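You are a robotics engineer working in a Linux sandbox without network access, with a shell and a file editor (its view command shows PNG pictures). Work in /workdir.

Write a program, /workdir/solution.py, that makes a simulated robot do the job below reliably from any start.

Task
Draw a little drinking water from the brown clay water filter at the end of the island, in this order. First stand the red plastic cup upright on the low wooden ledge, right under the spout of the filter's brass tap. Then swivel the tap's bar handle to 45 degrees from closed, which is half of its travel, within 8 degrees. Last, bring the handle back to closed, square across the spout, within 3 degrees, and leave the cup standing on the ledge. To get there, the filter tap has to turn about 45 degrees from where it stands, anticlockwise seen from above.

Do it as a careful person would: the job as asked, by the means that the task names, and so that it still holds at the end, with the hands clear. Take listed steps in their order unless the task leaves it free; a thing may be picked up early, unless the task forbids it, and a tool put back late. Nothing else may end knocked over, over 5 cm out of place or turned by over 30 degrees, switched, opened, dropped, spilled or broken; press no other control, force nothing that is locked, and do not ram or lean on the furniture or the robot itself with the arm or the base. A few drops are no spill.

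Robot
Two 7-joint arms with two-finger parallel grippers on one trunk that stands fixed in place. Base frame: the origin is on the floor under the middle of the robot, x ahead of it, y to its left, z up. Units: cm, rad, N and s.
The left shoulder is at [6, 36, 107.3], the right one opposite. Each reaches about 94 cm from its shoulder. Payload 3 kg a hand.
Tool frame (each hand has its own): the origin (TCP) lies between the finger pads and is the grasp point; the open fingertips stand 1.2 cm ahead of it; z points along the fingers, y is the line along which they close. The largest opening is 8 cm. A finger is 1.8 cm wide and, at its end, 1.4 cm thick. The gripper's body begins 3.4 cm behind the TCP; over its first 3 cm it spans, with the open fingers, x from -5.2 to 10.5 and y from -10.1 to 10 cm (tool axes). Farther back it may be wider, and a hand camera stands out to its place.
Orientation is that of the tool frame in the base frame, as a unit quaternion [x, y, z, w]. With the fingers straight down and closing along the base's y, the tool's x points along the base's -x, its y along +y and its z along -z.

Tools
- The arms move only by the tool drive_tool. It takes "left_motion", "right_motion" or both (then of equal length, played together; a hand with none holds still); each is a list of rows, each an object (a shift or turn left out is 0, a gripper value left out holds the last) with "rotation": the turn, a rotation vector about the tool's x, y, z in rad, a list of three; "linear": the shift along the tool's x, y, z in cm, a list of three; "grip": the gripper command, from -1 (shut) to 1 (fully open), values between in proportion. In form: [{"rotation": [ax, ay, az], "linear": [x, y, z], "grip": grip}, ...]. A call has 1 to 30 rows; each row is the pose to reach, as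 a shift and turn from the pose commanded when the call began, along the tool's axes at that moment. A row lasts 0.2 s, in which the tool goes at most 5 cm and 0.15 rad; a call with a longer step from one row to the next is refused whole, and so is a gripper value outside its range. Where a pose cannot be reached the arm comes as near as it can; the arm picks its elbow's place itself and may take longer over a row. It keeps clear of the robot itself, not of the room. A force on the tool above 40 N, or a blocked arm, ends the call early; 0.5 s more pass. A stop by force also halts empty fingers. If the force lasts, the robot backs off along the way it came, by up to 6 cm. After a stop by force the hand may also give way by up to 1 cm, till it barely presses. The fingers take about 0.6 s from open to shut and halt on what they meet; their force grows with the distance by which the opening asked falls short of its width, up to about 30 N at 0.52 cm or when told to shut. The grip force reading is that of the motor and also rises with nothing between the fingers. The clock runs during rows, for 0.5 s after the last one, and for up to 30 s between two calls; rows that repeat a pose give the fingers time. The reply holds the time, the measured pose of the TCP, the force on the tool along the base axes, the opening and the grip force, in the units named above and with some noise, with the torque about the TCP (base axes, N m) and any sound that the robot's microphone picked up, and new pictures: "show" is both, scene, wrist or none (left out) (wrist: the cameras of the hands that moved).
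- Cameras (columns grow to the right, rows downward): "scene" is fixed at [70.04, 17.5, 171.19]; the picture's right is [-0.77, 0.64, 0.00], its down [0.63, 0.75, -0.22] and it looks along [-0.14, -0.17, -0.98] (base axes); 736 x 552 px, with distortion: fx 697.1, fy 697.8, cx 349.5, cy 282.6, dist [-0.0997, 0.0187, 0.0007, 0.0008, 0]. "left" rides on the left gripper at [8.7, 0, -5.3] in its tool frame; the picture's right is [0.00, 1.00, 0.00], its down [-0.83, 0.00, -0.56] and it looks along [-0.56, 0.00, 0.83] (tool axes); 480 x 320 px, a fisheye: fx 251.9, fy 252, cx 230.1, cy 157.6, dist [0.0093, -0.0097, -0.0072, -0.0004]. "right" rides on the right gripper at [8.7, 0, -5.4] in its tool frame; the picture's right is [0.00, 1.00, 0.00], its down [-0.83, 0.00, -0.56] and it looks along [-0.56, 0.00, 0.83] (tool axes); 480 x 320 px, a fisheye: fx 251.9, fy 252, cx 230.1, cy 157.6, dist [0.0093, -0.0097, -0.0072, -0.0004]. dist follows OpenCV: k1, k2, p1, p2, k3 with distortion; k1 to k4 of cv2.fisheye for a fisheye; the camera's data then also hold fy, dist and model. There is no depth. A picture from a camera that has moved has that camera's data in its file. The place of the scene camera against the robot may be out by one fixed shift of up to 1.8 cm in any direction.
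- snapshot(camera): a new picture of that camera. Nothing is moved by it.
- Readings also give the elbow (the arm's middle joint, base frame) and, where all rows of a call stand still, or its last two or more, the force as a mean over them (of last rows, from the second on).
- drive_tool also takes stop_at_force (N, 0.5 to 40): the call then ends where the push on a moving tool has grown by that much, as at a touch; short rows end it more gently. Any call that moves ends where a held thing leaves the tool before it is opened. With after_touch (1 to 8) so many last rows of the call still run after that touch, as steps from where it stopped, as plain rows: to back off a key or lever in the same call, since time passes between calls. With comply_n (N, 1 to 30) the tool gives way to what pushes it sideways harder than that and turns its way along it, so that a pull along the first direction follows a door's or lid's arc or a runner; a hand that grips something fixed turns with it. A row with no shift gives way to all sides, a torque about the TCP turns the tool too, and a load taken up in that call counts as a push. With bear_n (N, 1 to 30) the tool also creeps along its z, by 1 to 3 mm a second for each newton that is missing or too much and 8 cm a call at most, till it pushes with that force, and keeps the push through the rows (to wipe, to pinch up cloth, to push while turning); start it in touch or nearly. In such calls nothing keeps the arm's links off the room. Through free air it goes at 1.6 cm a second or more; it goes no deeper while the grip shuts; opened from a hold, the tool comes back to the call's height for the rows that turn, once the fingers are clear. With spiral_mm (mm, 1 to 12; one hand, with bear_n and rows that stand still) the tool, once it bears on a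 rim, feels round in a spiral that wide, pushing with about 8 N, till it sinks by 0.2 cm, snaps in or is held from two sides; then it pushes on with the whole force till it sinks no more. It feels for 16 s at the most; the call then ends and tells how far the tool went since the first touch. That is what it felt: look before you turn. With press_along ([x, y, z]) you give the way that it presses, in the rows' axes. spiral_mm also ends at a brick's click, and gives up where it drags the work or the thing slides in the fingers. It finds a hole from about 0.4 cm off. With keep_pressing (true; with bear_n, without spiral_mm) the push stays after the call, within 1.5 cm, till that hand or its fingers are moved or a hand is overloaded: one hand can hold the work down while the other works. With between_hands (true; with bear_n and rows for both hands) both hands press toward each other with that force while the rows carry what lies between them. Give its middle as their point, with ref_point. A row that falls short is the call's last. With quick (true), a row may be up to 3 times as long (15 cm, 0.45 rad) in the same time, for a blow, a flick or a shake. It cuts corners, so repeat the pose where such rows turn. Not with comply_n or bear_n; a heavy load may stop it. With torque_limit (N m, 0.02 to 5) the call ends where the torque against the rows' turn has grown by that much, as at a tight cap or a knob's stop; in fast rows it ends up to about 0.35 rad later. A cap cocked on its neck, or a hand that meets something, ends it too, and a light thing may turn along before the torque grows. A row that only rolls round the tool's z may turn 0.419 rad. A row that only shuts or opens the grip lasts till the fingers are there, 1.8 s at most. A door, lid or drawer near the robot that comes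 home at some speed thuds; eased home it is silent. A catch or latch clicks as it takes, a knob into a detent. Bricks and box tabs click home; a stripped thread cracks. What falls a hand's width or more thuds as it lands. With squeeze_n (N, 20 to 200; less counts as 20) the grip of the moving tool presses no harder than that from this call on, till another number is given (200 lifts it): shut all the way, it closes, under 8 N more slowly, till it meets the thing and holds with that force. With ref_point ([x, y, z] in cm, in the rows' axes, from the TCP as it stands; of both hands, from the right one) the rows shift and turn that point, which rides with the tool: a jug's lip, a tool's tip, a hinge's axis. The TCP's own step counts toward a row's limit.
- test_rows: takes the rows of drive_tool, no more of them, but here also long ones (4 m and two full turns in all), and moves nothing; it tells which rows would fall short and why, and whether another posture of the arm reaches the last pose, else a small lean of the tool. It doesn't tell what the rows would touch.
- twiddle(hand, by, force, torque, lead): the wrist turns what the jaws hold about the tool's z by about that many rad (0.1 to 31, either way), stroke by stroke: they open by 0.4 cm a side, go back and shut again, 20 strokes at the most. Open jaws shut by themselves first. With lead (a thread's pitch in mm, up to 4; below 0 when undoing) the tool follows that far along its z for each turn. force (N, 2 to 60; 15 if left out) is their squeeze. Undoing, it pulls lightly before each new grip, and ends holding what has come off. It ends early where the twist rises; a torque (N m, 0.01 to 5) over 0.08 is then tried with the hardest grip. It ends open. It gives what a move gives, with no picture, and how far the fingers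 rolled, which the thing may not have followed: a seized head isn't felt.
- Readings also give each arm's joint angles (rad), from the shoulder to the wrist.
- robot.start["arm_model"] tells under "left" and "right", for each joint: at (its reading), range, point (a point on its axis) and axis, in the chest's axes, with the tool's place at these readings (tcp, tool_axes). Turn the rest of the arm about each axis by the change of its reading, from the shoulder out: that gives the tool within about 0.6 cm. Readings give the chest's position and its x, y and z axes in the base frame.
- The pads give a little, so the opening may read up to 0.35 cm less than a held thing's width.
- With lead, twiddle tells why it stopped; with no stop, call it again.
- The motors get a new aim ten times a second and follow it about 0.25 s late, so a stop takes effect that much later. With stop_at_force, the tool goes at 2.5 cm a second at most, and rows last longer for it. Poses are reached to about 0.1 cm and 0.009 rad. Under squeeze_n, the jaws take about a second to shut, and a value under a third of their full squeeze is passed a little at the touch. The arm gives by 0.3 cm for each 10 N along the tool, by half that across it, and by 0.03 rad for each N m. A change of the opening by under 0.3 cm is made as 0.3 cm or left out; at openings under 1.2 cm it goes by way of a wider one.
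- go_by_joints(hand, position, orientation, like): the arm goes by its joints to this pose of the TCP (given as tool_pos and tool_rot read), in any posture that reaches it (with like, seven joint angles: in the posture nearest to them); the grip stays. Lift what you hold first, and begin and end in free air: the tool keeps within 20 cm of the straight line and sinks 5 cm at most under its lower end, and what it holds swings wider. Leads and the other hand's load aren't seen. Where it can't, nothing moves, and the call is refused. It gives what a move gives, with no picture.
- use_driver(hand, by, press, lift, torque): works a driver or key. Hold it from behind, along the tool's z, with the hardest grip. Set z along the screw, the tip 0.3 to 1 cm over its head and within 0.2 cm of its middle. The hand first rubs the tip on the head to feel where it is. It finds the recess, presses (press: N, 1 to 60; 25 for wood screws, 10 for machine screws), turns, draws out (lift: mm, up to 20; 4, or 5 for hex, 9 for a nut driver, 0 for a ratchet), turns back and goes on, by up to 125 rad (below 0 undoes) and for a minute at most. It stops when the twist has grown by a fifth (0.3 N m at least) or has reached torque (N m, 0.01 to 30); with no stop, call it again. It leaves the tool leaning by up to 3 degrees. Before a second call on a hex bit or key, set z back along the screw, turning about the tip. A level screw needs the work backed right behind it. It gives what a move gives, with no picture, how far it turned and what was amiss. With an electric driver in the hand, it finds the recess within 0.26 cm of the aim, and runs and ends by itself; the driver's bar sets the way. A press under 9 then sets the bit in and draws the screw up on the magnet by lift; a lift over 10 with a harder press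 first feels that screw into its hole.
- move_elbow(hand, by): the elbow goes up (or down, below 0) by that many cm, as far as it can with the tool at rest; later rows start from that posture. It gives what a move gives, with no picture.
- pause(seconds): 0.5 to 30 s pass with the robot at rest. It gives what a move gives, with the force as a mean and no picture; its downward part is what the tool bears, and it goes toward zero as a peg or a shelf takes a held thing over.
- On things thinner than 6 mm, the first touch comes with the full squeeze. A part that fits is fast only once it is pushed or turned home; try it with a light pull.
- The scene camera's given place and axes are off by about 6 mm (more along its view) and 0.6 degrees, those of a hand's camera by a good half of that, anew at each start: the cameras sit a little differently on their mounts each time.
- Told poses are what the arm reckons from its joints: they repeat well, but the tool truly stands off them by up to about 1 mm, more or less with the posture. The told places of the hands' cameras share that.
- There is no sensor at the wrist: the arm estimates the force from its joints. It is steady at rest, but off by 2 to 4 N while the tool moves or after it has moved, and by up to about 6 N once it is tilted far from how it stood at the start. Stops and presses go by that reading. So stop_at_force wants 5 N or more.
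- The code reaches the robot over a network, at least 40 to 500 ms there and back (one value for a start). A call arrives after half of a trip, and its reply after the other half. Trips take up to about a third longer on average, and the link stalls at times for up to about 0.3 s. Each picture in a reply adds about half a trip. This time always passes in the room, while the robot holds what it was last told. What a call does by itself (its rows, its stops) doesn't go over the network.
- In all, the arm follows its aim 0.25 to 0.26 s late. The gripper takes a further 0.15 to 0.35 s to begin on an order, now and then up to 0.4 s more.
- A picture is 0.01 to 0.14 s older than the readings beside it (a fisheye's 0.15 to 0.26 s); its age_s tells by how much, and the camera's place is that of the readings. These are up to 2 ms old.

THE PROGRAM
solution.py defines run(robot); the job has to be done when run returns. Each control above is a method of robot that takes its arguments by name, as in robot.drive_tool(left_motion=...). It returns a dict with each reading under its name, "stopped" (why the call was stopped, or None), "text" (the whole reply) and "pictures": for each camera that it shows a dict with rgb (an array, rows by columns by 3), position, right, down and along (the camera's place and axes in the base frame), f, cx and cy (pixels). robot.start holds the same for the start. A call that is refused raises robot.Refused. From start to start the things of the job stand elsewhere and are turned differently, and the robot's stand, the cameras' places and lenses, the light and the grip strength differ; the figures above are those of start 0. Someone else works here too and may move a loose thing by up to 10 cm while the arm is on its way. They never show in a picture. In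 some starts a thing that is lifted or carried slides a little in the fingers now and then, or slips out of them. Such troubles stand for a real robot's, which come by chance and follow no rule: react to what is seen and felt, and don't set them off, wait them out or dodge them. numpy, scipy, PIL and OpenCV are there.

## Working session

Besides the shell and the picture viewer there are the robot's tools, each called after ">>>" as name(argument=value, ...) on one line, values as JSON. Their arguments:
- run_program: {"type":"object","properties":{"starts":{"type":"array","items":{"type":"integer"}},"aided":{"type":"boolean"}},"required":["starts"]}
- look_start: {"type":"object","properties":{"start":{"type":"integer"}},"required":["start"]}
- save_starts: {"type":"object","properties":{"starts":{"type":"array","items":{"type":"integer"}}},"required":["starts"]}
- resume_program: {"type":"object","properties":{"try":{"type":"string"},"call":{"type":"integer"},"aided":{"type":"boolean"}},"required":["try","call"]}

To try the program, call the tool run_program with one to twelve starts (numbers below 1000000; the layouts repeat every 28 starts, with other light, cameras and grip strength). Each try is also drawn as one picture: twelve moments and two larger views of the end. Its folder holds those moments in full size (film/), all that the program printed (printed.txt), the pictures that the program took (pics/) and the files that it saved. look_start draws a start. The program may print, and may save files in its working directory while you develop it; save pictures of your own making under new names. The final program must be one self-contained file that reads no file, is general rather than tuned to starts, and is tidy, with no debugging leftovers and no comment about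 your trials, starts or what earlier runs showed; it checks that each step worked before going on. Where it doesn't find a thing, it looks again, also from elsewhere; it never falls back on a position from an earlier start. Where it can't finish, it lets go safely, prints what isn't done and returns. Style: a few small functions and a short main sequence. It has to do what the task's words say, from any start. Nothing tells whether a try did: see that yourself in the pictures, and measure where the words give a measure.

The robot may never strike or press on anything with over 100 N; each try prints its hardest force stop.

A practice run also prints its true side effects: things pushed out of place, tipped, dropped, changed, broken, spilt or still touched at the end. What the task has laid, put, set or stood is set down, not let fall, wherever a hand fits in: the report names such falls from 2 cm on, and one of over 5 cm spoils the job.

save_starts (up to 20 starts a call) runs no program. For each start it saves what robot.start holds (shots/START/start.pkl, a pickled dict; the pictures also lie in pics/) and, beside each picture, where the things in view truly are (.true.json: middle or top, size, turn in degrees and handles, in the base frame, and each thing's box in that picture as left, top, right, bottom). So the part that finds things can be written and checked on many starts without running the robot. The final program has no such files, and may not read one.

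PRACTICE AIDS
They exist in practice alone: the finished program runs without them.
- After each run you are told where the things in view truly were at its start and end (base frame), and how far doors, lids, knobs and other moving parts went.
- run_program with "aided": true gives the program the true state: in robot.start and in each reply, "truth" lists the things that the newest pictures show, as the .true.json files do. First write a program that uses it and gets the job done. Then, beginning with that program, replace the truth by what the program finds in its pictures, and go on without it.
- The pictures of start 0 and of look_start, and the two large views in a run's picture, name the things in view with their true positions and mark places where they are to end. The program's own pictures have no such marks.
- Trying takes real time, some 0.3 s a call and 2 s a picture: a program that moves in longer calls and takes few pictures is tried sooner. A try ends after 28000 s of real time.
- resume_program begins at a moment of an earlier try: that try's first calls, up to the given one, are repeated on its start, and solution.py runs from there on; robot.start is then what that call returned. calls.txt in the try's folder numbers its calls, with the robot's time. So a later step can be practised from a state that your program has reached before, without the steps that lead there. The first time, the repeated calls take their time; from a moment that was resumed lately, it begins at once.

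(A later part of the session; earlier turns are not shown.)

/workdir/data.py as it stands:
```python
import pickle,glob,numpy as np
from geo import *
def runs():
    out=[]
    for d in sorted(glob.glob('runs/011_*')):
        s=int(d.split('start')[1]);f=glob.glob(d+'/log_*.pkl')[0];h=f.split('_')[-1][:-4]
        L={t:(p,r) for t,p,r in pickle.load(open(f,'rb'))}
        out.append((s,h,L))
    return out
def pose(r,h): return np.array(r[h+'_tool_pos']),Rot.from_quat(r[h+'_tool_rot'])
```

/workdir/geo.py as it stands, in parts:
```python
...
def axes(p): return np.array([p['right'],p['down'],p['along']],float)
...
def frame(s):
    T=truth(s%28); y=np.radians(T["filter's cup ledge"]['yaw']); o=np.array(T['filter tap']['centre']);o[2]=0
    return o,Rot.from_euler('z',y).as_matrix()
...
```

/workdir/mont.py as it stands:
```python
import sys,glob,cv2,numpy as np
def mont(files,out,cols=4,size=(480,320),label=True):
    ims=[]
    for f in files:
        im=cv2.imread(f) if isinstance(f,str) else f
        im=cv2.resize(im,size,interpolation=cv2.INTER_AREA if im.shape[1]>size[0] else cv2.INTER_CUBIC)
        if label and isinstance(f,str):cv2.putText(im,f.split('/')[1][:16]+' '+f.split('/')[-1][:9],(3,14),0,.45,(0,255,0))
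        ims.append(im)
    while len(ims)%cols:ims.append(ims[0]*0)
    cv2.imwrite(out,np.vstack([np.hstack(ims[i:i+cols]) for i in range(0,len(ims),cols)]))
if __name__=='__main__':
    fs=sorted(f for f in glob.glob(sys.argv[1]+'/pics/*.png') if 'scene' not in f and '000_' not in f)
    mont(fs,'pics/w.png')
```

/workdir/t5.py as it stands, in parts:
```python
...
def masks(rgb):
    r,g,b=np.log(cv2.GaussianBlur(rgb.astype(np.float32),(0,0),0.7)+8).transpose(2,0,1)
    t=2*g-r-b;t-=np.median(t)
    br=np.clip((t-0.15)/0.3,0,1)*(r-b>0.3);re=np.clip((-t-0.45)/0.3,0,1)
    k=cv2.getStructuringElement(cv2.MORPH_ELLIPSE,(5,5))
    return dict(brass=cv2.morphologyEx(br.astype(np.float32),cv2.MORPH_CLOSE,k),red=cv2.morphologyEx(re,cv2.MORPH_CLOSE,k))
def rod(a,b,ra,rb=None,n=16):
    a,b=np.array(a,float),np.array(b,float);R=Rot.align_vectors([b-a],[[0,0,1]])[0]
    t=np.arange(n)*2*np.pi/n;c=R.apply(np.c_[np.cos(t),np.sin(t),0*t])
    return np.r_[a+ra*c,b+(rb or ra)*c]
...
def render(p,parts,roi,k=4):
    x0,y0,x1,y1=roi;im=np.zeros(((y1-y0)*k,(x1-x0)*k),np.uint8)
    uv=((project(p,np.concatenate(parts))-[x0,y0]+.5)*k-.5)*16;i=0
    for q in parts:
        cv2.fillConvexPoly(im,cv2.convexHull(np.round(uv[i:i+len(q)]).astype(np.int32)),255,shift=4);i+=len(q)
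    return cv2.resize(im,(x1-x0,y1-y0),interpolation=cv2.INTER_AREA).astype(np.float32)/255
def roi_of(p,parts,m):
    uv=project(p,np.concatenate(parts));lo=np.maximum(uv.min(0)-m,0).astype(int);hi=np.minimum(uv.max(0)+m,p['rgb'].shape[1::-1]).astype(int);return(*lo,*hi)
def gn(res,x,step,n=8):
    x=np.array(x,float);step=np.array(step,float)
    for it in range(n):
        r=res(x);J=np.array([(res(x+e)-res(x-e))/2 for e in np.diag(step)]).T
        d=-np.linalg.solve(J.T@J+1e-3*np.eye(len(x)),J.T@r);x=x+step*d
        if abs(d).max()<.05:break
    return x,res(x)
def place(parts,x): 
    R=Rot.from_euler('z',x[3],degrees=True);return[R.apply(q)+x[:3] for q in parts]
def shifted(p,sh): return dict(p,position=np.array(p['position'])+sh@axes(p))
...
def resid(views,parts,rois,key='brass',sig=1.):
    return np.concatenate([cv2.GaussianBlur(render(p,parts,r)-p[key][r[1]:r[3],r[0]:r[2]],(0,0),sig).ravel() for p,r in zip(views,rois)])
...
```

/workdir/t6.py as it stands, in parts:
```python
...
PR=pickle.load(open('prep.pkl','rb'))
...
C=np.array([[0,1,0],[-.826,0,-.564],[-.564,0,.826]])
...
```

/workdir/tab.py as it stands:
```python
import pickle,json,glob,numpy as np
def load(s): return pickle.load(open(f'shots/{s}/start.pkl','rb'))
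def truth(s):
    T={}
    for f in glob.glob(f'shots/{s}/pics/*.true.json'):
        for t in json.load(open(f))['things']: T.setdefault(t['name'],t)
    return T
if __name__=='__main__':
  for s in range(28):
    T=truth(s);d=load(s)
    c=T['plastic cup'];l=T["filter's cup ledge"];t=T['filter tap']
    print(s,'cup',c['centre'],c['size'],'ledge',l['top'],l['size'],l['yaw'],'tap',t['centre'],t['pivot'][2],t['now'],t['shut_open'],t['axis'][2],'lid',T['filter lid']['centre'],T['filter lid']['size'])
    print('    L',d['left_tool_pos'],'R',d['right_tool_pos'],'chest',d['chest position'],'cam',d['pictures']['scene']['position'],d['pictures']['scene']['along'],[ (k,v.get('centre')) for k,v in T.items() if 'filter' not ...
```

```bash
cd /workdir && cat > t7.py <<'E'
from t6 import *
def cup(d): return [rod((0,0,0),(0,0,d[2]),d[0],d[1],24)]
def solid(m):
    n,lab,st,_=cv2.connectedComponentsWithStats((m>.5).astype(np.uint8));i=1+st[1:,4].argmax()
    c=cv2.findContours((lab==i).astype(np.uint8),cv2.RETR_EXTERNAL,cv2.CHAIN_APPROX_NONE)[0]
    f=np.zeros(m.shape,np.uint8);cv2.drawContours(f,c,-1,1,-1);return np.maximum(m,cv2.erode(f,np.ones((3,3),np.uint8)))
tags=('cupfar','cupnear','out','up')
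ims=[]
for bias in([.1,-.02,-.21],[.1,0,-.33],[0,0,0]):
    B=C@bias;VV=[];X=[]
    for s,h,L,V,x0,F in PR:
        for t in tags:
            p=shifted(V[t],B);p['red']=solid(p['red']);VV.append(p);c=np.array(L[t][1]['T']['centre']);c[2]=91.5 if c[2]>80 else 52.6;X.append(np.r_[c,0])
    X=np.array(X);X0=X.copy();d=np.array([2.85,3.65,9.5]);rois=[roi_of(p,place(cup(d),x),10) for p,x in zip(VV,X)]
    for it in range(3):
        d,r=gn(lambda d:np.concatenate([resid([p],place(cup(d),x),[r],'red') for p,x,r in zip(VV,X,rois)]),d,[.04]*3,3)
        for i in range(len(X)):
            X[i,:2],_=gn(lambda x:resid([VV[i]],place(cup(d),np.r_[x,X[i,2:]]),[rois[i]],'red'),X[i,:2],[.05,.05],4)
    E=np.array([(X[i]-X0[i])[:3]@PR[i//4][5] for i in range(len(X))]).reshape(-1,4,3)
    print(bias,d,(r**2).sum());print(E.mean(0)[:,:2].ravel(),E.std(0)[:,:2].ravel())
    Y=X.copy()
    for i in range(len(X)):
        Y[i,:3],_=gn(lambda x:resid([VV[i]],place(cup(d),np.r_[x,0]),[rois[i]],'red'),X[i,:3],[.05,.05,.05],6)
    E=np.array([(Y[i]-X0[i])[:3]@PR[i//4][5] for i in range(len(X))]).reshape(-1,4,3)
    print('free z',E.mean(0).ravel(),E.std(0).ravel())
    if not ims:
      for i in range(16):
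        p,r=VV[i],rois[i];a=render(p,place(cup(d),X[i]),r);b=p['red'][r[1]:r[3],r[0]:r[2]];ims.append(cv2.resize((np.dstack([a*0,b,a])*255).astype(np.uint8),(220,300),interpolation=cv2.INTER_NEAREST))
cv2.imwrite('pics/m.png',np.vstack([np.hstack(ims[:8]),np.hstack(ims[8:])]))
E
time python3 t7.py
```

```text
[0.1, -0.02, -0.21] [2.93 3.8  9.56] 4117.9214
[ 0.19 -0.02  0.05 -0.01  0.07  0.01  0.13 -0.02] [0.22 0.14 0.12 0.09 0.14 0.13 0.13 0.15]
free z [ 0.03  0.02  0.11 -0.01  0.    0.06  0.14 -0.01 -0.06  0.41 -0.13 -0.41] [0.11 0.14 0.17 0.1  0.08 0.13 0.19 0.11 0.12 0.13 0.13 0.3 ]
[0.1, 0, -0.33] [2.98 3.81 9.53] 3992.837
[ 0.15 -0.03 -0.01 -0.02  0.02  0.01  0.05 -0.01] [0.22 0.14 0.12 0.09 0.14 0.13 0.14 0.15]
free z [ 0.    0.    0.1  -0.07 -0.    0.06  0.08 -0.01 -0.05  0.36 -0.13 -0.46] [0.1  0.14 0.16 0.1  0.08 0.13 0.19 0.11 0.12 0.15 0.14 0.3 ]
[0, 0, 0] [2.87 3.77 9.53] 4257.6733
[ 0.2  -0.04  0.1  -0.04  0.11 -0.02  0.24 -0.09] [0.22 0.14 0.12 0.09 0.14 0.13 0.14 0.15]
free z [ 0.02 -0.    0.13  0.05 -0.03  0.04  0.18 -0.05 -0.07  0.42 -0.16 -0.26] [0.11 0.13 0.17 0.11 0.08 0.13 0.19 0.11 0.12 0.16 0.13 0.32]
real	0m4.719s
user	0m4.637s
sys	0m0.304s
```

View /workdir/pics/m.png

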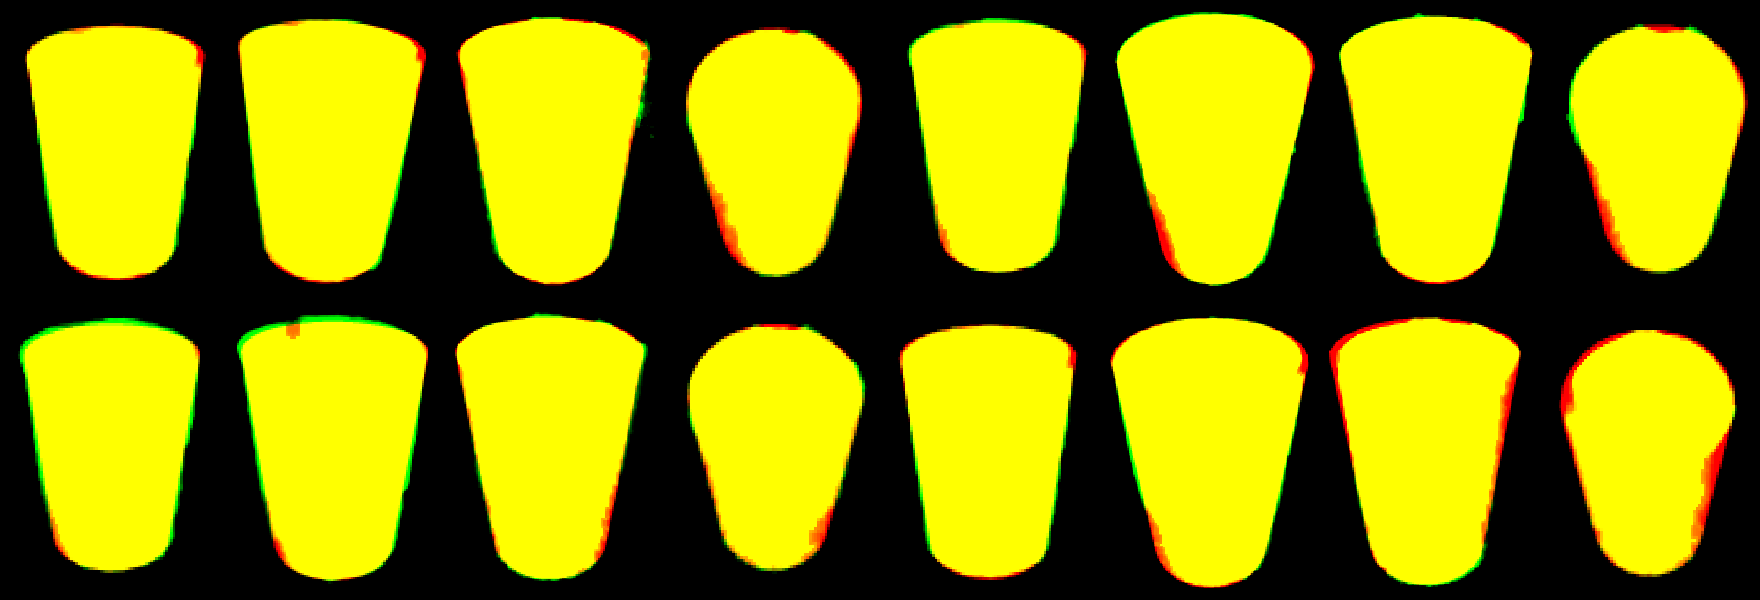

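```bash
cd /workdir && cat > t8.py <<'E'
from data import *
from t5 import masks
ims=[]
P=[load(s)['pictures']['scene'] for s in(0,13,50,1,6,65,3,22,106)]+[L['scene'][0] for s,h,L in runs()[3:6]]
for p in P:
    rgb=p['rgb'];m=masks(rgb)
    r,g,b=np.log(cv2.GaussianBlur(rgb.astype(np.float32),(0,0),1)+8).transpose(2,0,1)
    t=2*g-r-b;t-=np.median(t)
    clay=np.clip((-t-0.05)/0.12,0,1)*(1-m['red'])*(r-b>.4)
    im=(rgb[:,:,::-1]*0.5).astype(np.float32);im[...,1]+=m['brass']*127;im[...,2]+=m['red']*127;im[...,0]+=clay*127
    ims.append(cv2.resize(im.astype(np.uint8),(490,368),interpolation=cv2.INTER_AREA))
cv2.imwrite('pics/m.png',np.vstack([np.hstack(ims[i:i+3]) for i in range(0,12,3)]))
E
python3 t8.py
```

```text
(no output)
```

View /workdir/pics/m.png

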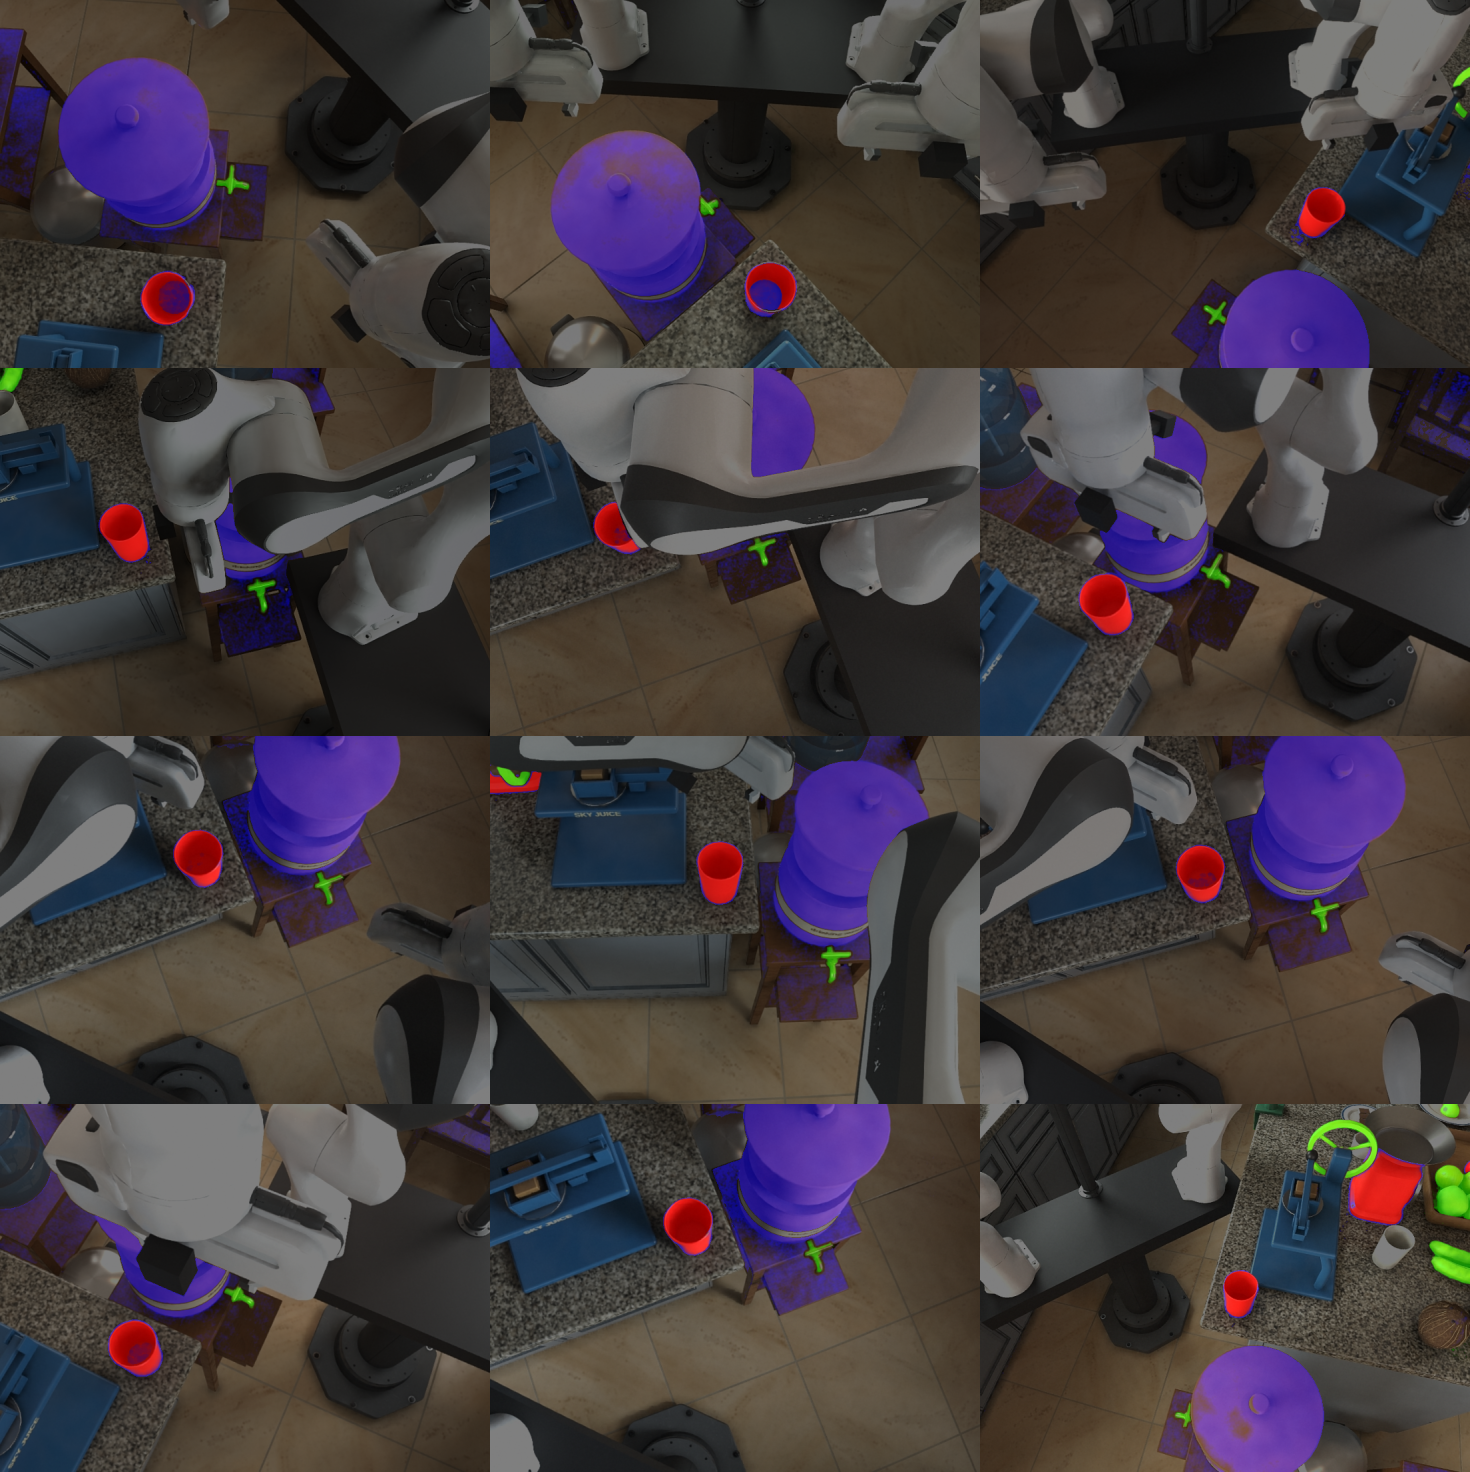

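```bash
cd /workdir && ls runs/011_start21/film; python3 -c "
from data import *
d=load(0);print(d['left_tool_pos'],d['pictures']['left']['position'],d['pictures']['left']['along'])
from mont import mont
import glob
f=sorted(glob.glob('runs/011_start21/film/*.png'));print(cv2.imread(f[0]).shape);mont(f[4:10],'pics/w.png',3,(640,480))"
```

```text
00_0s.png
01_6s.png
02_6s.png
03_18s.png
04_24s.png
05_29s.png
06_36s.png
07_42s.png
08_48s.png
09_60s.png
10_65s.png
11_68s.png
[58.63, 28.23, 112.33] [ 50.02  28.25 117.75] [ 0.5639  0.0011 -0.8258]
(400, 640, 3)
```

View /workdir/pics/w.png

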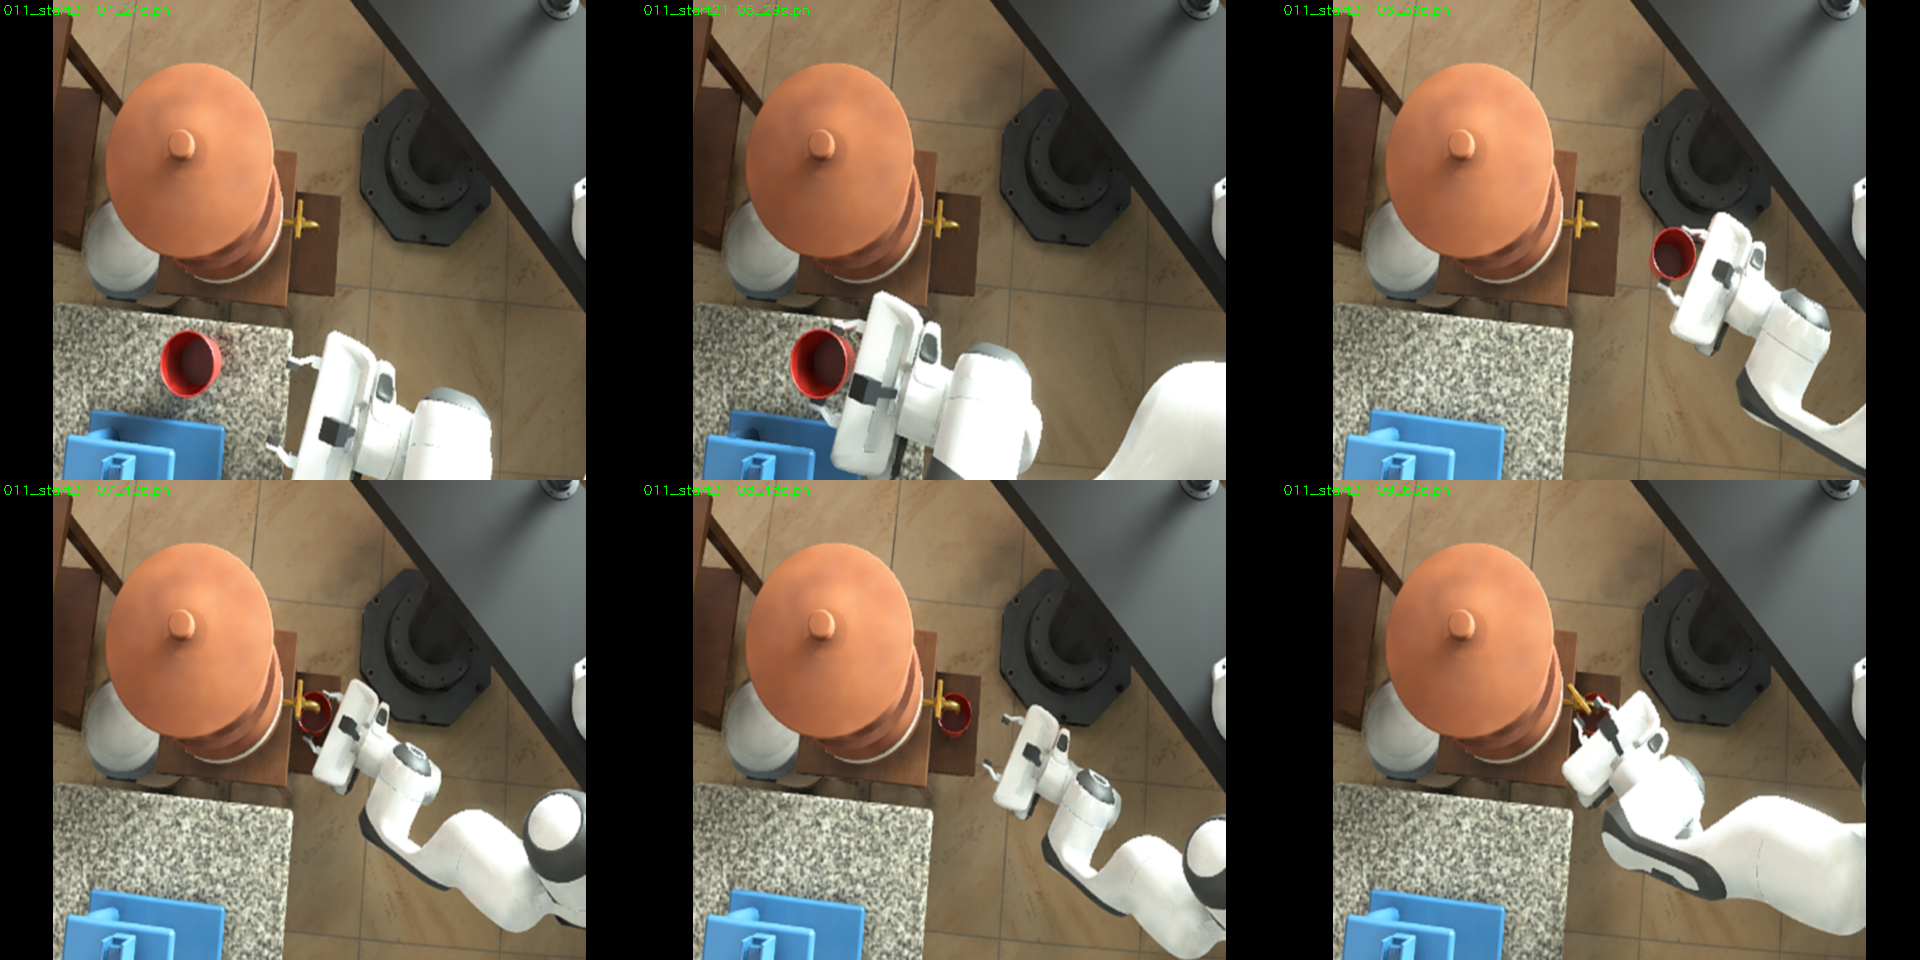

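```bash
cd /workdir && cat > vis.py <<'E'
import cv2
import numpy as np
from scipy.ndimage import map_coordinates
from scipy.spatial.transform import Rotation

UP = np.array([0.0, 0.0, 1.0])


def rod(start, end, radius, end_radius=None):
    """Corner points of a cylinder or cone between two points."""
    angles = np.linspace(0, 2 * np.pi, 20, endpoint=False)
    axis = Rotation.align_vectors([np.subtract(end, start)], [UP])[0]
    ring = axis.apply(np.c_[np.cos(angles), np.sin(angles), 0 * angles])
    return np.r_[start + radius * ring, end + (end_radius or radius) * ring]


def grid(*axes):
    """All combinations of the given values, one to a row."""
    return np.stack(np.meshgrid(*axes, indexing="ij"), -1).reshape(-1, len(axes))


def turned(points, degrees):
    """Points turned anticlockwise about the vertical."""
    return Rotation.from_euler("z", degrees, degrees=True).apply(points)


def placed(points, pose):
    """Points of a thing's own frame in the base frame; pose is x, y, z, heading."""
    return turned(points, pose[3]) + pose[:3]


TAP_HEIGHT = 73.8
BAR = grid([-0.38, 0.38], [-3, 3], [-0.8, 0.8])
SPOUT = np.array([(0, 0, -3.8), (-2.6, 0, -3.8), (-3.25, 0, -4.05), (-3.5, 0, -4.7), (-3.5, 0, -7)])
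TAP = [rod((0, 0, -2.2), (0, 0, 0), 0.5), rod((0, 0, -4.9), (0, 0, -2.1), 1.03),
       rod((0, 0, -3.8), (1.9, 0, -3.8), 0.55)] + [rod(a, b, 0.65) for a, b in zip(SPOUT, SPOUT[1:])]
POT = np.concatenate([rod((15, 0, z), (15, 0, z + 14), 9.5)[::2] for z in (0, 15)])
CUP = rod((0, 0, 0), (0, 0, 9.5), 2.95, 3.8)


class View:
    """A picture with its camera's geometry and soft masks of the colours that matter."""

    def __init__(self, picture, shift=(0, 0, 0)):
        self.picture = picture
        self.axes = np.array([picture["right"], picture["down"], picture["along"]])
        self.eye = picture["position"] + np.dot(shift, self.axes)
        smooth = cv2.GaussianBlur(picture["rgb"].astype(np.float32), (0, 0), 0.7)
        red, green, blue = np.log(smooth + 8).transpose(2, 0, 1)
        tint = 2 * green - red - blue
        tint -= np.median(tint)
        warm = red - blue > 0.3
        masks = {"brass": (tint - 0.15) / 0.3 * warm, "red": (-tint - 0.45) / 0.3 * warm,
                 "clay": (-tint - 0.05) / 0.12 * warm * (tint > -0.6)}
        disc = cv2.getStructuringElement(cv2.MORPH_ELLIPSE, (5, 5))
        self.masks = {name: cv2.morphologyEx(mask.clip(0, 1), cv2.MORPH_CLOSE, disc)
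                      for name, mask in masks.items()}

    def project(self, points):
        p, k = self.picture, self.picture["dist"]
        x, y, z = np.moveaxis((points - self.eye) @ self.axes.T, -1, 0)
        off_axis = np.hypot(x, y) + 1e-9
        angle = np.arctan2(off_axis, z)
        if p["model"] == "fisheye":
            r = np.minimum(angle, 1.35)
            r = r * np.polyval([k[3], k[2], k[1], k[0], 1], r * r)
        else:
            r = np.tan(np.minimum(angle, 0.8))
            r = r * np.polyval([k[4], k[1], k[0], 1], r * r)
        return np.stack([p["f"] * r * x / off_axis + p["cx"], p["fy"] * r * y / off_axis + p["cy"]], -1)

    def sample(self, image, points):
        column, row = np.moveaxis(self.project(points), -1, 0)
        return map_coordinates(image, [row, column], order=1)

    def spots(self, colour, height, smallest, largest):
        """Middles of the patches of a colour, taken to lie at a height, with areas (cm2) in a range."""
        steps = np.arange(-110, 110, 0.4)
        plane = grid(steps + 50, steps, [height]).reshape(len(steps), len(steps), 3)
        mask = (self.sample(self.masks[colour], plane) > 0.5).astype(np.uint8)
        _, _, stats, middles = cv2.connectedComponentsWithStats(mask)
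        return [plane[int(row), int(column)] for (column, row), area in zip(middles[1:], stats[1:, 4] * 0.16)
                if smallest < area < largest]


def spot_filter(view):
    """Rough pose of the tap, as the brass T with the clay pot behind it, and a score for it."""
    skeleton = np.r_[grid([0], np.linspace(-2.7, 2.7, 6), [0]), SPOUT]
    headings = np.arange(-180, 180, 4)
    tap = np.array([turned(skeleton, h) for h in headings])
    pot = np.array([turned(POT, h) for h in headings])
    brass = cv2.GaussianBlur(view.masks["brass"], (0, 0), 1.5)
    best = (0, None)
    for spot in view.spots("brass", TAP_HEIGHT - 2, 3, 70):
        places = spot + grid(np.arange(-3, 3.1, 0.5), np.arange(-3, 3.1, 0.5), [2])[:, None, None]
        a=view.sample(brass, places + tap).mean(2);b=view.sample(view.masks["clay"], places + pot).mean(2)
        score = a * (b+0.3)
        i, j = np.unravel_index(score.argmax(), score.shape)
        if score[i, j] > best[0]:
            best = (score[i, j], np.r_[places[i, 0, 0], headings[j]],a[i,j],b[i,j])
    return best
E
cat > t9.py <<'E'
from data import *
import vis,os,time,sys
np.set_printoptions(precision=2,suppress=True,linewidth=170)
def ev(s,p,tag):
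    o,F=frame(s);yaw=np.degrees(np.arctan2(F[1,0],F[0,0]));b=vis.spot_filter(vis.View(p))
    if b[1] is None: return np.array([s,0,99,99,99,0,0])
    return np.r_[s,b[0],((b[1][:3]-o)@F)[:2],(b[1][3]-yaw+180)%360-180,b[2:]]
t=time.time()
A=np.array([ev(s,load(s)['pictures']['scene'],'') for s in sorted(map(int,os.listdir('shots')))]);print(time.time()-t,len(A))
print(A[np.argsort(A[:,1])][:25]);print('worst');print(A[np.argsort(-abs(A[:,4]))][:12]);print(abs(A).max(0))
for t in('scene','high'):print(t);print(np.array([ev(s,L[t][0],t) for s,h,L in runs()]))
E
python3 t9.py
```

```text
10.184001445770264 108
[[109.     0.36   0.07  -0.78   5.     0.65   0.25]
 [  1.     0.36   0.7   -0.4   -2.     0.9    0.1 ]
 [122.     0.42   0.3    1.5   94.     0.84   0.19]
 [141.     0.44   0.3    0.8   -2.     0.8    0.25]
 [ 68.     0.46   0.2    1.3   10.     0.74   0.32]
 [150.     0.48  -0.5    0.    -6.     0.74   0.35]
 [123.     0.49   0.42   1.13   5.     0.7    0.4 ]
 [ 10.     0.49   0.3   -1.2   -6.     0.69   0.42]
 [  6.     0.5    0.7   -0.8   -2.     0.83   0.3 ]
 [131.     0.51  -0.42  -1.41   5.     0.61   0.52]
 [ 65.     0.52   1.5   -0.1  -10.     0.74   0.4 ]
 [ 66.     0.57   0.6   -1.2   -2.     0.87   0.36]
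 [ 12.     0.57  -0.6    0.4   -2.     0.85   0.37]
 [138.     0.58  -0.35  -0.64   3.     0.46   0.98]
 [149.     0.59   1.5    0.    -2.     0.85   0.39]
 [169.     0.6    1.8    0.8   -2.     0.83   0.43]
 [127.     0.61  -0.99   0.57   1.     0.65   0.62]
 [178.     0.61  -0.8   -0.4   -2.     0.88   0.4 ]
 [121.     0.63  -1.3   -0.4   -2.     0.93   0.37]
 [113.     0.66   1.8   -1.1    2.     0.82   0.51]
 [124.     0.71   1.8    0.8   -6.     0.8    0.58]
 [ 29.     0.71   0.2   -0.8   -2.     0.86   0.52]
 [ 20.     0.72  -0.71   1.7    1.     0.74   0.67]
 [ 37.     0.75   0.3   -1.2   -6.     0.82   0.61]
 [ 50.     0.78  -2.19   1.48   7.     0.78   0.7 ]]
worst
[[122.     0.42   0.3    1.5   94.     0.84   0.19]
 [ 65.     0.52   1.5   -0.1  -10.     0.74   0.4 ]
 [ 68.     0.46   0.2    1.3   10.     0.74   0.32]
 [102.     0.98   0.21  -1.2   -7.     0.75   1.  ]
 [116.     0.97   0.57  -0.99  -7.     0.74   1.  ]
 [190.     1.02   1.27  -0.85   7.     0.82   0.93]
 [ 50.     0.78  -2.19   1.48   7.     0.78   0.7 ]
 [ 10.     0.49   0.3   -1.2   -6.     0.69   0.42]
 [124.     0.71   1.8    0.8   -6.     0.8    0.58]
 [ 37.     0.75   0.3   -1.2   -6.     0.82   0.61]
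 [150.     0.48  -0.5    0.    -6.     0.74   0.35]
 [174.     0.8   -0.    -1.2    6.     0.8    0.69]]
[194.     1.19   2.3    2.55  94.     0.94   1.  ]
scene
[[11.    0.89  0.64  0.21 -3.    0.68  0.99]
 [18.    0.93  1.13  0.99  1.    0.74  0.95]
 [21.    1.05  0.28 -1.13  1.    0.85  0.94]
 [29.    0.46  0.3  -0.4  10.    0.68  0.38]
 [ 3.    0.76  0.99 -0.   -1.    0.63  0.9 ]
 [31.    0.85  1.06  0.07  3.    0.67  0.97]
 [ 4.    0.75 -0.07  1.34 -3.    0.58  1.  ]
 [ 6.    0.   99.   99.   99.    0.    0.  ]]
high
[[11.    0.85  0.35  0.49  1.    0.69  0.92]
 [18.    0.66 -0.28  0.   -3.    0.55  0.91]
 [21.    0.75  0.92 -0.64 -7.    0.61  0.93]
 [29.    0.85  1.    0.1  -2.    0.68  0.95]
 [ 3.    0.62  0.35 -0.07 -5.    0.48  0.98]
 [31.    0.78  0.92  0.07 -1.    0.62  0.96]
 [ 4.    0.87  0.57  0.14 -3.    0.69  0.96]
 [ 6.    0.84  0.2   0.   -2.    0.67  0.95]]
```

```bash
cd /workdir && python3 - <<'E'
from geo import *
import os
np.set_printoptions(precision=1,suppress=True,linewidth=170)
seen={}
for s in sorted(map(int,os.listdir('shots'))):
    o,F=frame(s)
    for k,t in truth(s).items():
        if k not in seen:
            seen[k]=1;c=t.get('centre',t.get('top'));print(k,(np.array(c)-o)@F,t.get('size'),t.get('foot_top_z'))
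for s in(0,1,3,6,9,10,12,16,22,26,31,50):
    d=load(s);o,F=frame(s);print(s,[(np.array(d[h+'_tool_pos']),(np.array(d[h+'_tool_pos'])-o)@F) for h in('left','right')])
A=np.array([d[h+'_tool_pos'] for d in map(load,map(int,os.listdir('shots'))) for h in('left','right')]);A[:,1]=abs(A[:,1]);print(A.min(0),A.max(0))
E
```

```text
plastic cup [ 7.  25.  96.3] [7.6, 7.2, 9.5] [91.5, 101.0]
filter's cup ledge [-3.5 -0.  52.6] [10.0, 10.0] None
filter tap [ 0.   0.  73.7] None None
filter lid [ 15.    0.  105.5] [23.6, 23.6, 5.8] [102.6, 108.4]
filter's top pot [15.   0.  95.5] [22.4, 22.4, 14.1] [88.5, 102.6]
ice shaver pusher [ 16.5  44.6 113.1] None None
ice shaver [ 18.5  43.5 104. ] [25.0, 21.0, 25.0] [91.5, 116.5]
ice shaver disc [ 16.5  44.  109.5] None None
ice shaver wheel [ 23.1  58.1 112.2] None None
dry coconut [53. 28. 97.] [10.9, 10.9, 11.0] [91.5, 102.5]
scale pan [ 39.   68.  112.7] [22.0, 22.0, 4.2] [110.6, 114.8]
market scale [39.  68.  99.7] [17.0, 15.1, 16.5] [91.5, 108.0]
0 [(array([ 58.6,  28.2, 112.3]), array([-18.5,  22.4, 112.3])), (array([ 52.8, -16.3, 119.7]), array([  8.8, -13.2, 119.7]))]
1 [(array([ 58.8,  -4.2, 114.7]), array([-40.8,  34.8, 114.7])), (array([ 37. , -39.7, 112.7]), array([ -5.3,  13. , 112.7]))]
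3 [(array([ 58.2,  22.6, 120.3]), array([ 12.2,  30.8, 120.3])), (array([ 54.3, -19.9, 115.9]), array([-20.6,   3.5, 115.9]))]
6 [(array([ 53. ,  -7. , 120.2]), array([-37.9,  29. , 120.2])), (array([ 42.5, -51.6, 119.1]), array([  6.6,  18.5, 119.1]))]
9 [(array([ 40.5,  -6.8, 112.2]), array([-38.2,  16.5, 112.2])), (array([ 38.5, -41.7, 117.3]), array([ -3.3,  14.5, 117.3]))]
10 [(array([ 33.3,  -4. , 113.3]), array([-41. ,   9.3, 113.3])), (array([ 38.9, -48.3, 120.9]), array([  3.3,  14.9, 120.9]))]
12 [(array([ 48.1,  -6.4, 119.3]), array([-38.6,  24.1, 119.3])), (array([ 28.9, -43.7, 116.6]), array([ -1.3,   4.9, 116.6]))]
16 [(array([ 47.9,  24. , 114.5]), array([  5.8,  39.1, 114.5])), (array([ 62.3, -24.6, 118.8]), array([-18.3,  -5.4, 118.8]))]
22 [(array([ 64.6,  18.8, 113.3]), array([ 14. ,  23.6, 113.3])), (array([ 58.3, -19.7, 120.2]), array([-17.7,   0.8, 120.2]))]
26 [(array([ 51.2,  21.9, 112.5]), array([  6.8,  35.3, 112.5])), (array([ 55.5, -19.1, 120.1]), array([-19.2,   3.2, 120.1]))]
31 [(array([ 60.4,  27.8, 112.7]), array([ 17.4,  32.9, 112.7])), (array([ 59.3, -23.2, 117.4]), array([-19.4,  -2.4, 117.4]))]
50 [(array([ 54.1,  17.1, 116.7]), array([  5.4,  29.9, 116.7])), (array([ 58.6, -32.4, 116.2]), array([-26.4,  -8.3, 116.2]))]
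[ 28.9   0.2 111.7] [ 65.8  57.3 122.6]
```

```bash
cd /workdir && python3 - <<'E'
s=open('vis.py').read()
s=s.replace('''                      for name, mask in masks.items()}
''','''                      for name, mask in masks.items()}
        outlines, _ = cv2.findContours((self.masks["red"] > 0.5).astype(np.uint8),
                                       cv2.RETR_EXTERNAL, cv2.CHAIN_APPROX_SIMPLE)
        for outline in outlines:
            cv2.fillConvexPoly(self.masks["red"], cv2.convexHull(outline), 1)
''')
s=s.replace('''

def spot_filter(''','''
    def window(self, parts):
        """The pixel box round some parts: left, top, right, bottom."""
        pixels = self.project(np.concatenate(parts))
        size = np.array(self.picture["rgb"].shape[1::-1])
        low = np.clip(pixels.min(0) - 20, 0, size - 2)
        return np.r_[low, np.clip(pixels.max(0) + 20, low + 2, size)].astype(int)

    def compare(self, colour, parts, window):
        """The silhouette of convex parts and the mask of a colour, both within a window."""
        left, top, right, bottom = window
        fine = np.zeros((3 * (bottom - top), 3 * (right - left)), np.uint8)
        for part in parts:
            corners = 16 * (3 * (self.project(part) - (left, top)) + 1)
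            cv2.fillConvexPoly(fine, cv2.convexHull(corners.astype(np.int32)), 255, shift=4)
        drawn = cv2.resize(fine, (right - left, bottom - top), interpolation=cv2.INTER_AREA) / 255
        return drawn, self.masks[colour][top:bottom, left:right]


def fit(views, colour, shape, guess, steps):
    """Adjust the parameters of shape() till its silhouette covers a colour; gives them and the overlap."""
    values, steps = np.array(guess, float), np.array(steps, float)
    for blur in (8, 4, 2, 1):
        windows = [view.window(shape(values)) for view in views]

        def pairs(trial):
            parts = shape(trial)
            return [view.compare(colour, parts, window) for view, window in zip(views, windows)]

        def misfit(trial):
            return np.concatenate([cv2.GaussianBlur(a - b, (0, 0), blur).ravel() for a, b in pairs(trial)])

        for _ in range(5):
            slopes = np.array([misfit(values + step) - misfit(values - step) for step in np.diag(steps)]) / 2
            change = np.linalg.solve(slopes @ slopes.T + 1e-4 * np.eye(len(steps)), slopes @ misfit(values))
            values -= steps * change.clip(-10, 10)
            if abs(change).max() < 0.1:
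                break
    return values, min(np.minimum(a, b).sum() / (np.maximum(a, b).sum() + 1) for a, b in pairs(values))


def tap_parts(pose, angle=0):
    return [placed(part, pose) for part in TAP + [turned(BAR, angle)]]


FINGER = np.array([(4.85, -0.63), (4.85, 0.87), (5.35, 0.87), (5.35, -0.66), (6.6, -2.28), (6.6, -3.0)])


def camera_shift(picture, position, rotation):
    """How far a hand camera sits off its told place (camera axes), from the open fingers' white edges."""
    edges, inward = [], []
    for start, end in zip(FINGER, FINGER[1:]):
        length = np.linalg.norm(end - start)
        dy, dz = (end - start) / length
        for y, z in start + np.outer(np.arange(0.1, length - 0.05, 0.1), (dy, dz)):
            edges += [(1.0, y, z), (1.0, -y, z)]
            inward += [(0, dz, -dy), (0, -dz, -dy)]
    view = View(picture)
    white = cv2.GaussianBlur(np.log(picture["rgb"].min(2) + 20.0), (0, 0), 1)
    edges, inward = position + rotation.apply(edges), 0.08 * rotation.apply(inward)
    shift = np.zeros(3)
    for step, count in ((0.1, 12), (0.02, 5)):
        trials = shift + step * grid(*[np.arange(-count, count + 1)] * 3)
        points = edges - (trials @ view.axes)[:, None]
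        contrast = view.sample(white, points + inward) - view.sample(white, points - inward)
        score = np.tanh(contrast / 0.7).mean(1)
        shift = trials[score.argmax()]
    return shift, score.max()


def spot_filter(''')
open('vis.py','w').write(s)
E
cat > t10.py <<'E'
from data import *
import vis,time,os
from vis import View,fit,tap_parts,CUP,turned
np.set_printoptions(precision=2,suppress=True,linewidth=190)
for s,h,L in runs():
    t0=time.time();d=load(s);sh,sc=vis.camera_shift(d['pictures'][h],*pose(d,h));t1=time.time()
    o,F=frame(s);yaw=np.degrees(np.arctan2(F[1,0],F[0,0]));X=np.r_[o[:2],73.8,yaw]
    V={t:View(L[t][0],sh) for t in L if t!='scene'}
    err=lambda x:np.r_[(x-X)[:3]@F,x[3]-X[3]]
    g=vis.spot_filter(V['high'])[1];st=[.08,.08,.08,1.5]
    t2=time.time();x1,q1=fit([V['v1']],'brass',lambda x:tap_parts(np.r_[x[:2],73.8,x[2]]),g[[0,1,3]],[.08,.08,1.5]);x1=np.r_[x1[:2],73.8,x1[2]]
    x2,q2=fit([V['v1'],V['up']],'brass',tap_parts,g,st);t3=time.time()
    x3,q3=fit([V['v1'],V['up'],V['pre']],'brass',tap_parts,x2,st)
    print(s,h,sh,round(sc,2),'g',err(g),err(x1),round(q1,2),err(x2),round(q2,2),err(x3),round(q3,2),round(t1-t0,1),round(t3-t2,1))
    tags=['pre','fork','open22','open45','mid','close25','close5','close-3','away','end']
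    T=np.array([L[t][1]['T']['now'] if 'T' in L[t][1] and L[t][1]['T'] else 0 for t in tags])
    A=[fit([V[t]],'brass',lambda a:tap_parts(x3,a[0]),[a+8],[1.5]) for t,a in zip(tags,T)]
    print('   1dof',np.array([a[0][0] for a in A])-T,np.array([a[1] for a in A]))
    A=[fit([V[t]],'brass',lambda a:tap_parts(x3+[a[1],a[2],0,0],a[0]),[a+8,0,0],[1.5,.08,.08]) for t,a in zip(tags,T)]
    print('   3dof',np.array([a[0][0] for a in A])-T,np.array([a[1] for a in A]))
E
python3 t10.py
```

```text
11 left [ 0.16  0.24 -0.44] 0.82 g [ 0.07  0.21  0.   -3.  ] [0.06 0.07 0.   1.12] 0.86 [ 0.14  0.03 -0.07  0.83] 0.86 [ 0.09 -0.01 -0.05  0.56] 0.74 0.4 0.2
   1dof [-0.28 -1.56 -1.01 -0.89 -0.44 -1.   -0.55 -1.46 -0.63 -0.27] [0.74 0.71 0.78 0.83 0.78 0.53 0.44 0.42 0.75 0.86]
   3dof [-0.34 -1.68 -1.31 -1.09 -0.69 -1.43 -1.64 -2.61 -0.7  -0.24] [0.74 0.72 0.79 0.83 0.78 0.53 0.44 0.42 0.76 0.86]
18 left [-0.1  -0.3   0.14] 0.78 g [-0.35 -0.07  0.   -3.  ] [ 0.07 -0.19  0.    1.18] 0.87 [ 0.15 -0.2  -0.07  1.35] 0.86 [-0.07 -0.19  0.09  0.52] 0.83 0.3 0.2
   1dof [-0.38 -1.47 -0.84 -0.46  1.68 -0.56 -0.73 -0.71 -1.19 -0.37] [0.83 0.66 0.75 0.82 0.76 0.54 0.49 0.49 0.8  0.85]
   3dof [-0.43 -1.7  -1.17 -0.92  0.08 -1.61 -1.8  -2.35 -1.06 -0.33] [0.84 0.67 0.76 0.83 0.77 0.56 0.5  0.51 0.81 0.86]
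21 left [ 0.08  0.16 -0.84] 0.67 g [ 0.57 -0.28  0.   -3.  ] [ 0.18 -0.07  0.    2.  ] 0.83 [0.11 0.02 0.15 1.21] 0.82 [ 0.17 -0.03  0.09  0.58] 0.77 0.3 0.2
   1dof [-0.26 -2.13 -1.43 -1.09 -0.86 -1.71 -1.9  -2.26 -0.52 -0.28] [0.77 0.68 0.78 0.81 0.77 0.52 0.47 0.45 0.77 0.82]
   3dof [-0.32 -1.99 -1.55 -1.15 -1.04 -2.   -2.52 -2.92 -0.62 -0.29] [0.77 0.69 0.78 0.83 0.76 0.52 0.47 0.46 0.78 0.84]
29 right [ 0.16  0.44 -0.96] 0.82 g [ 0.2  0.   0.  -2. ] [0.12 0.25 0.   1.54] 0.89 [ 0.17  0.2  -0.09  0.85] 0.89 [ 0.01  0.22 -0.05  0.59] 0.77 0.2 0.1
   1dof [ 0.21 -1.14 -0.88 -0.7  -1.62 -0.65  0.43  0.06 -0.35  0.36] [0.77 0.71 0.76 0.82 0.74 0.5  0.42 0.42 0.77 0.86]
   3dof [ 0.14 -0.64 -1.22 -1.01 -0.07 -2.   -2.14 -1.12 -0.51  0.09] [0.78 0.72 0.78 0.85 0.77 0.52 0.45 0.44 0.79 0.88]
3 right [-0.06  0.02 -0.52] 0.63 g [ 0.35 -0.07  0.   -5.  ] [-0.02  0.17  0.   -0.06] 0.79 [ 0.18  0.08 -0.23  0.41] 0.8 [ 0.12  0.03 -0.2  -0.19] 0.71 0.4 0.2
   1dof [-0.15 -1.35 -0.95 -0.32  0.03 -0.87  0.34 -0.71 -0.25  0.9 ] [0.71 0.63 0.72 0.79 0.76 0.51 0.4  0.41 0.73 0.79]
   3dof [-0.22 -1.2  -1.03 -0.59 -0.69 -0.83 -0.67 -1.52 -0.23  0.93] [0.71 0.65 0.73 0.82 0.76 0.51 0.41 0.41 0.74 0.79]
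31 right [-0.16  0.12 -0.22] 0.76 g [ 0.57  0.28  0.   -1.  ] [0.26 0.08 0.   0.86] 0.86 [ 0.3   0.02 -0.06  0.6 ] 0.87 [0.16 0.04 0.02 0.49] 0.84 0.3 0.2
   1dof [-0.28 -1.19 -0.71 -1.48 -2.42 -1.61  0.39 -1.04 -0.16  0.19] [0.84 0.67 0.74 0.81 0.76 0.51 0.44 0.43 0.77 0.83]
   3dof [-0.28 -0.99 -0.66 -1.25  0.01 -1.15 -1.14 -1.64 -0.42  0.03] [0.85 0.68 0.76 0.82 0.78 0.53 0.45 0.44 0.79 0.85]
4 left [ 0.06 -0.22  0.12] 0.74 g [ 0.85 -0.14  0.   -3.  ] [ 0.29 -0.02  0.    0.12] 0.87 [ 0.24  0.06  0.11 -0.  ] 0.86 [0.04 0.09 0.19 0.1 ] 0.84 0.3 0.2
   1dof [ 0.39 -1.1  -1.03 -0.5  -0.53 -0.76 -0.01 -0.35  0.13  0.95] [0.84 0.63 0.73 0.82 0.76 0.54 0.46 0.45 0.8  0.86]
   3dof [ 0.36 -1.27 -1.01 -0.7  -1.06 -0.95 -1.4  -1.56  0.01  0.8 ] [0.84 0.63 0.72 0.82 0.76 0.54 0.46 0.45 0.8  0.88]
6 right [ 0.16 -0.08 -0.36] 0.82 g [ 0.3  0.   0.  -2. ] [-0.03  0.12  0.    1.37] 0.85 [ 0.05  0.03 -0.12  0.51] 0.85 [-0.05  0.   -0.01  0.02] 0.84 0.2 0.2
   1dof [ 0.39 -1.99 -1.03 -0.04  2.26 -0.59  0.26 -0.61  0.02  0.27] [0.85 0.63 0.73 0.8  0.75 0.51 0.43 0.44 0.78 0.84]
   3dof [ 0.29 -1.39 -1.02 -0.44  0.06 -1.3  -1.54 -1.69  0.13  0.36] [0.86 0.66 0.75 0.84 0.77 0.53 0.47 0.47 0.79 0.85]
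```

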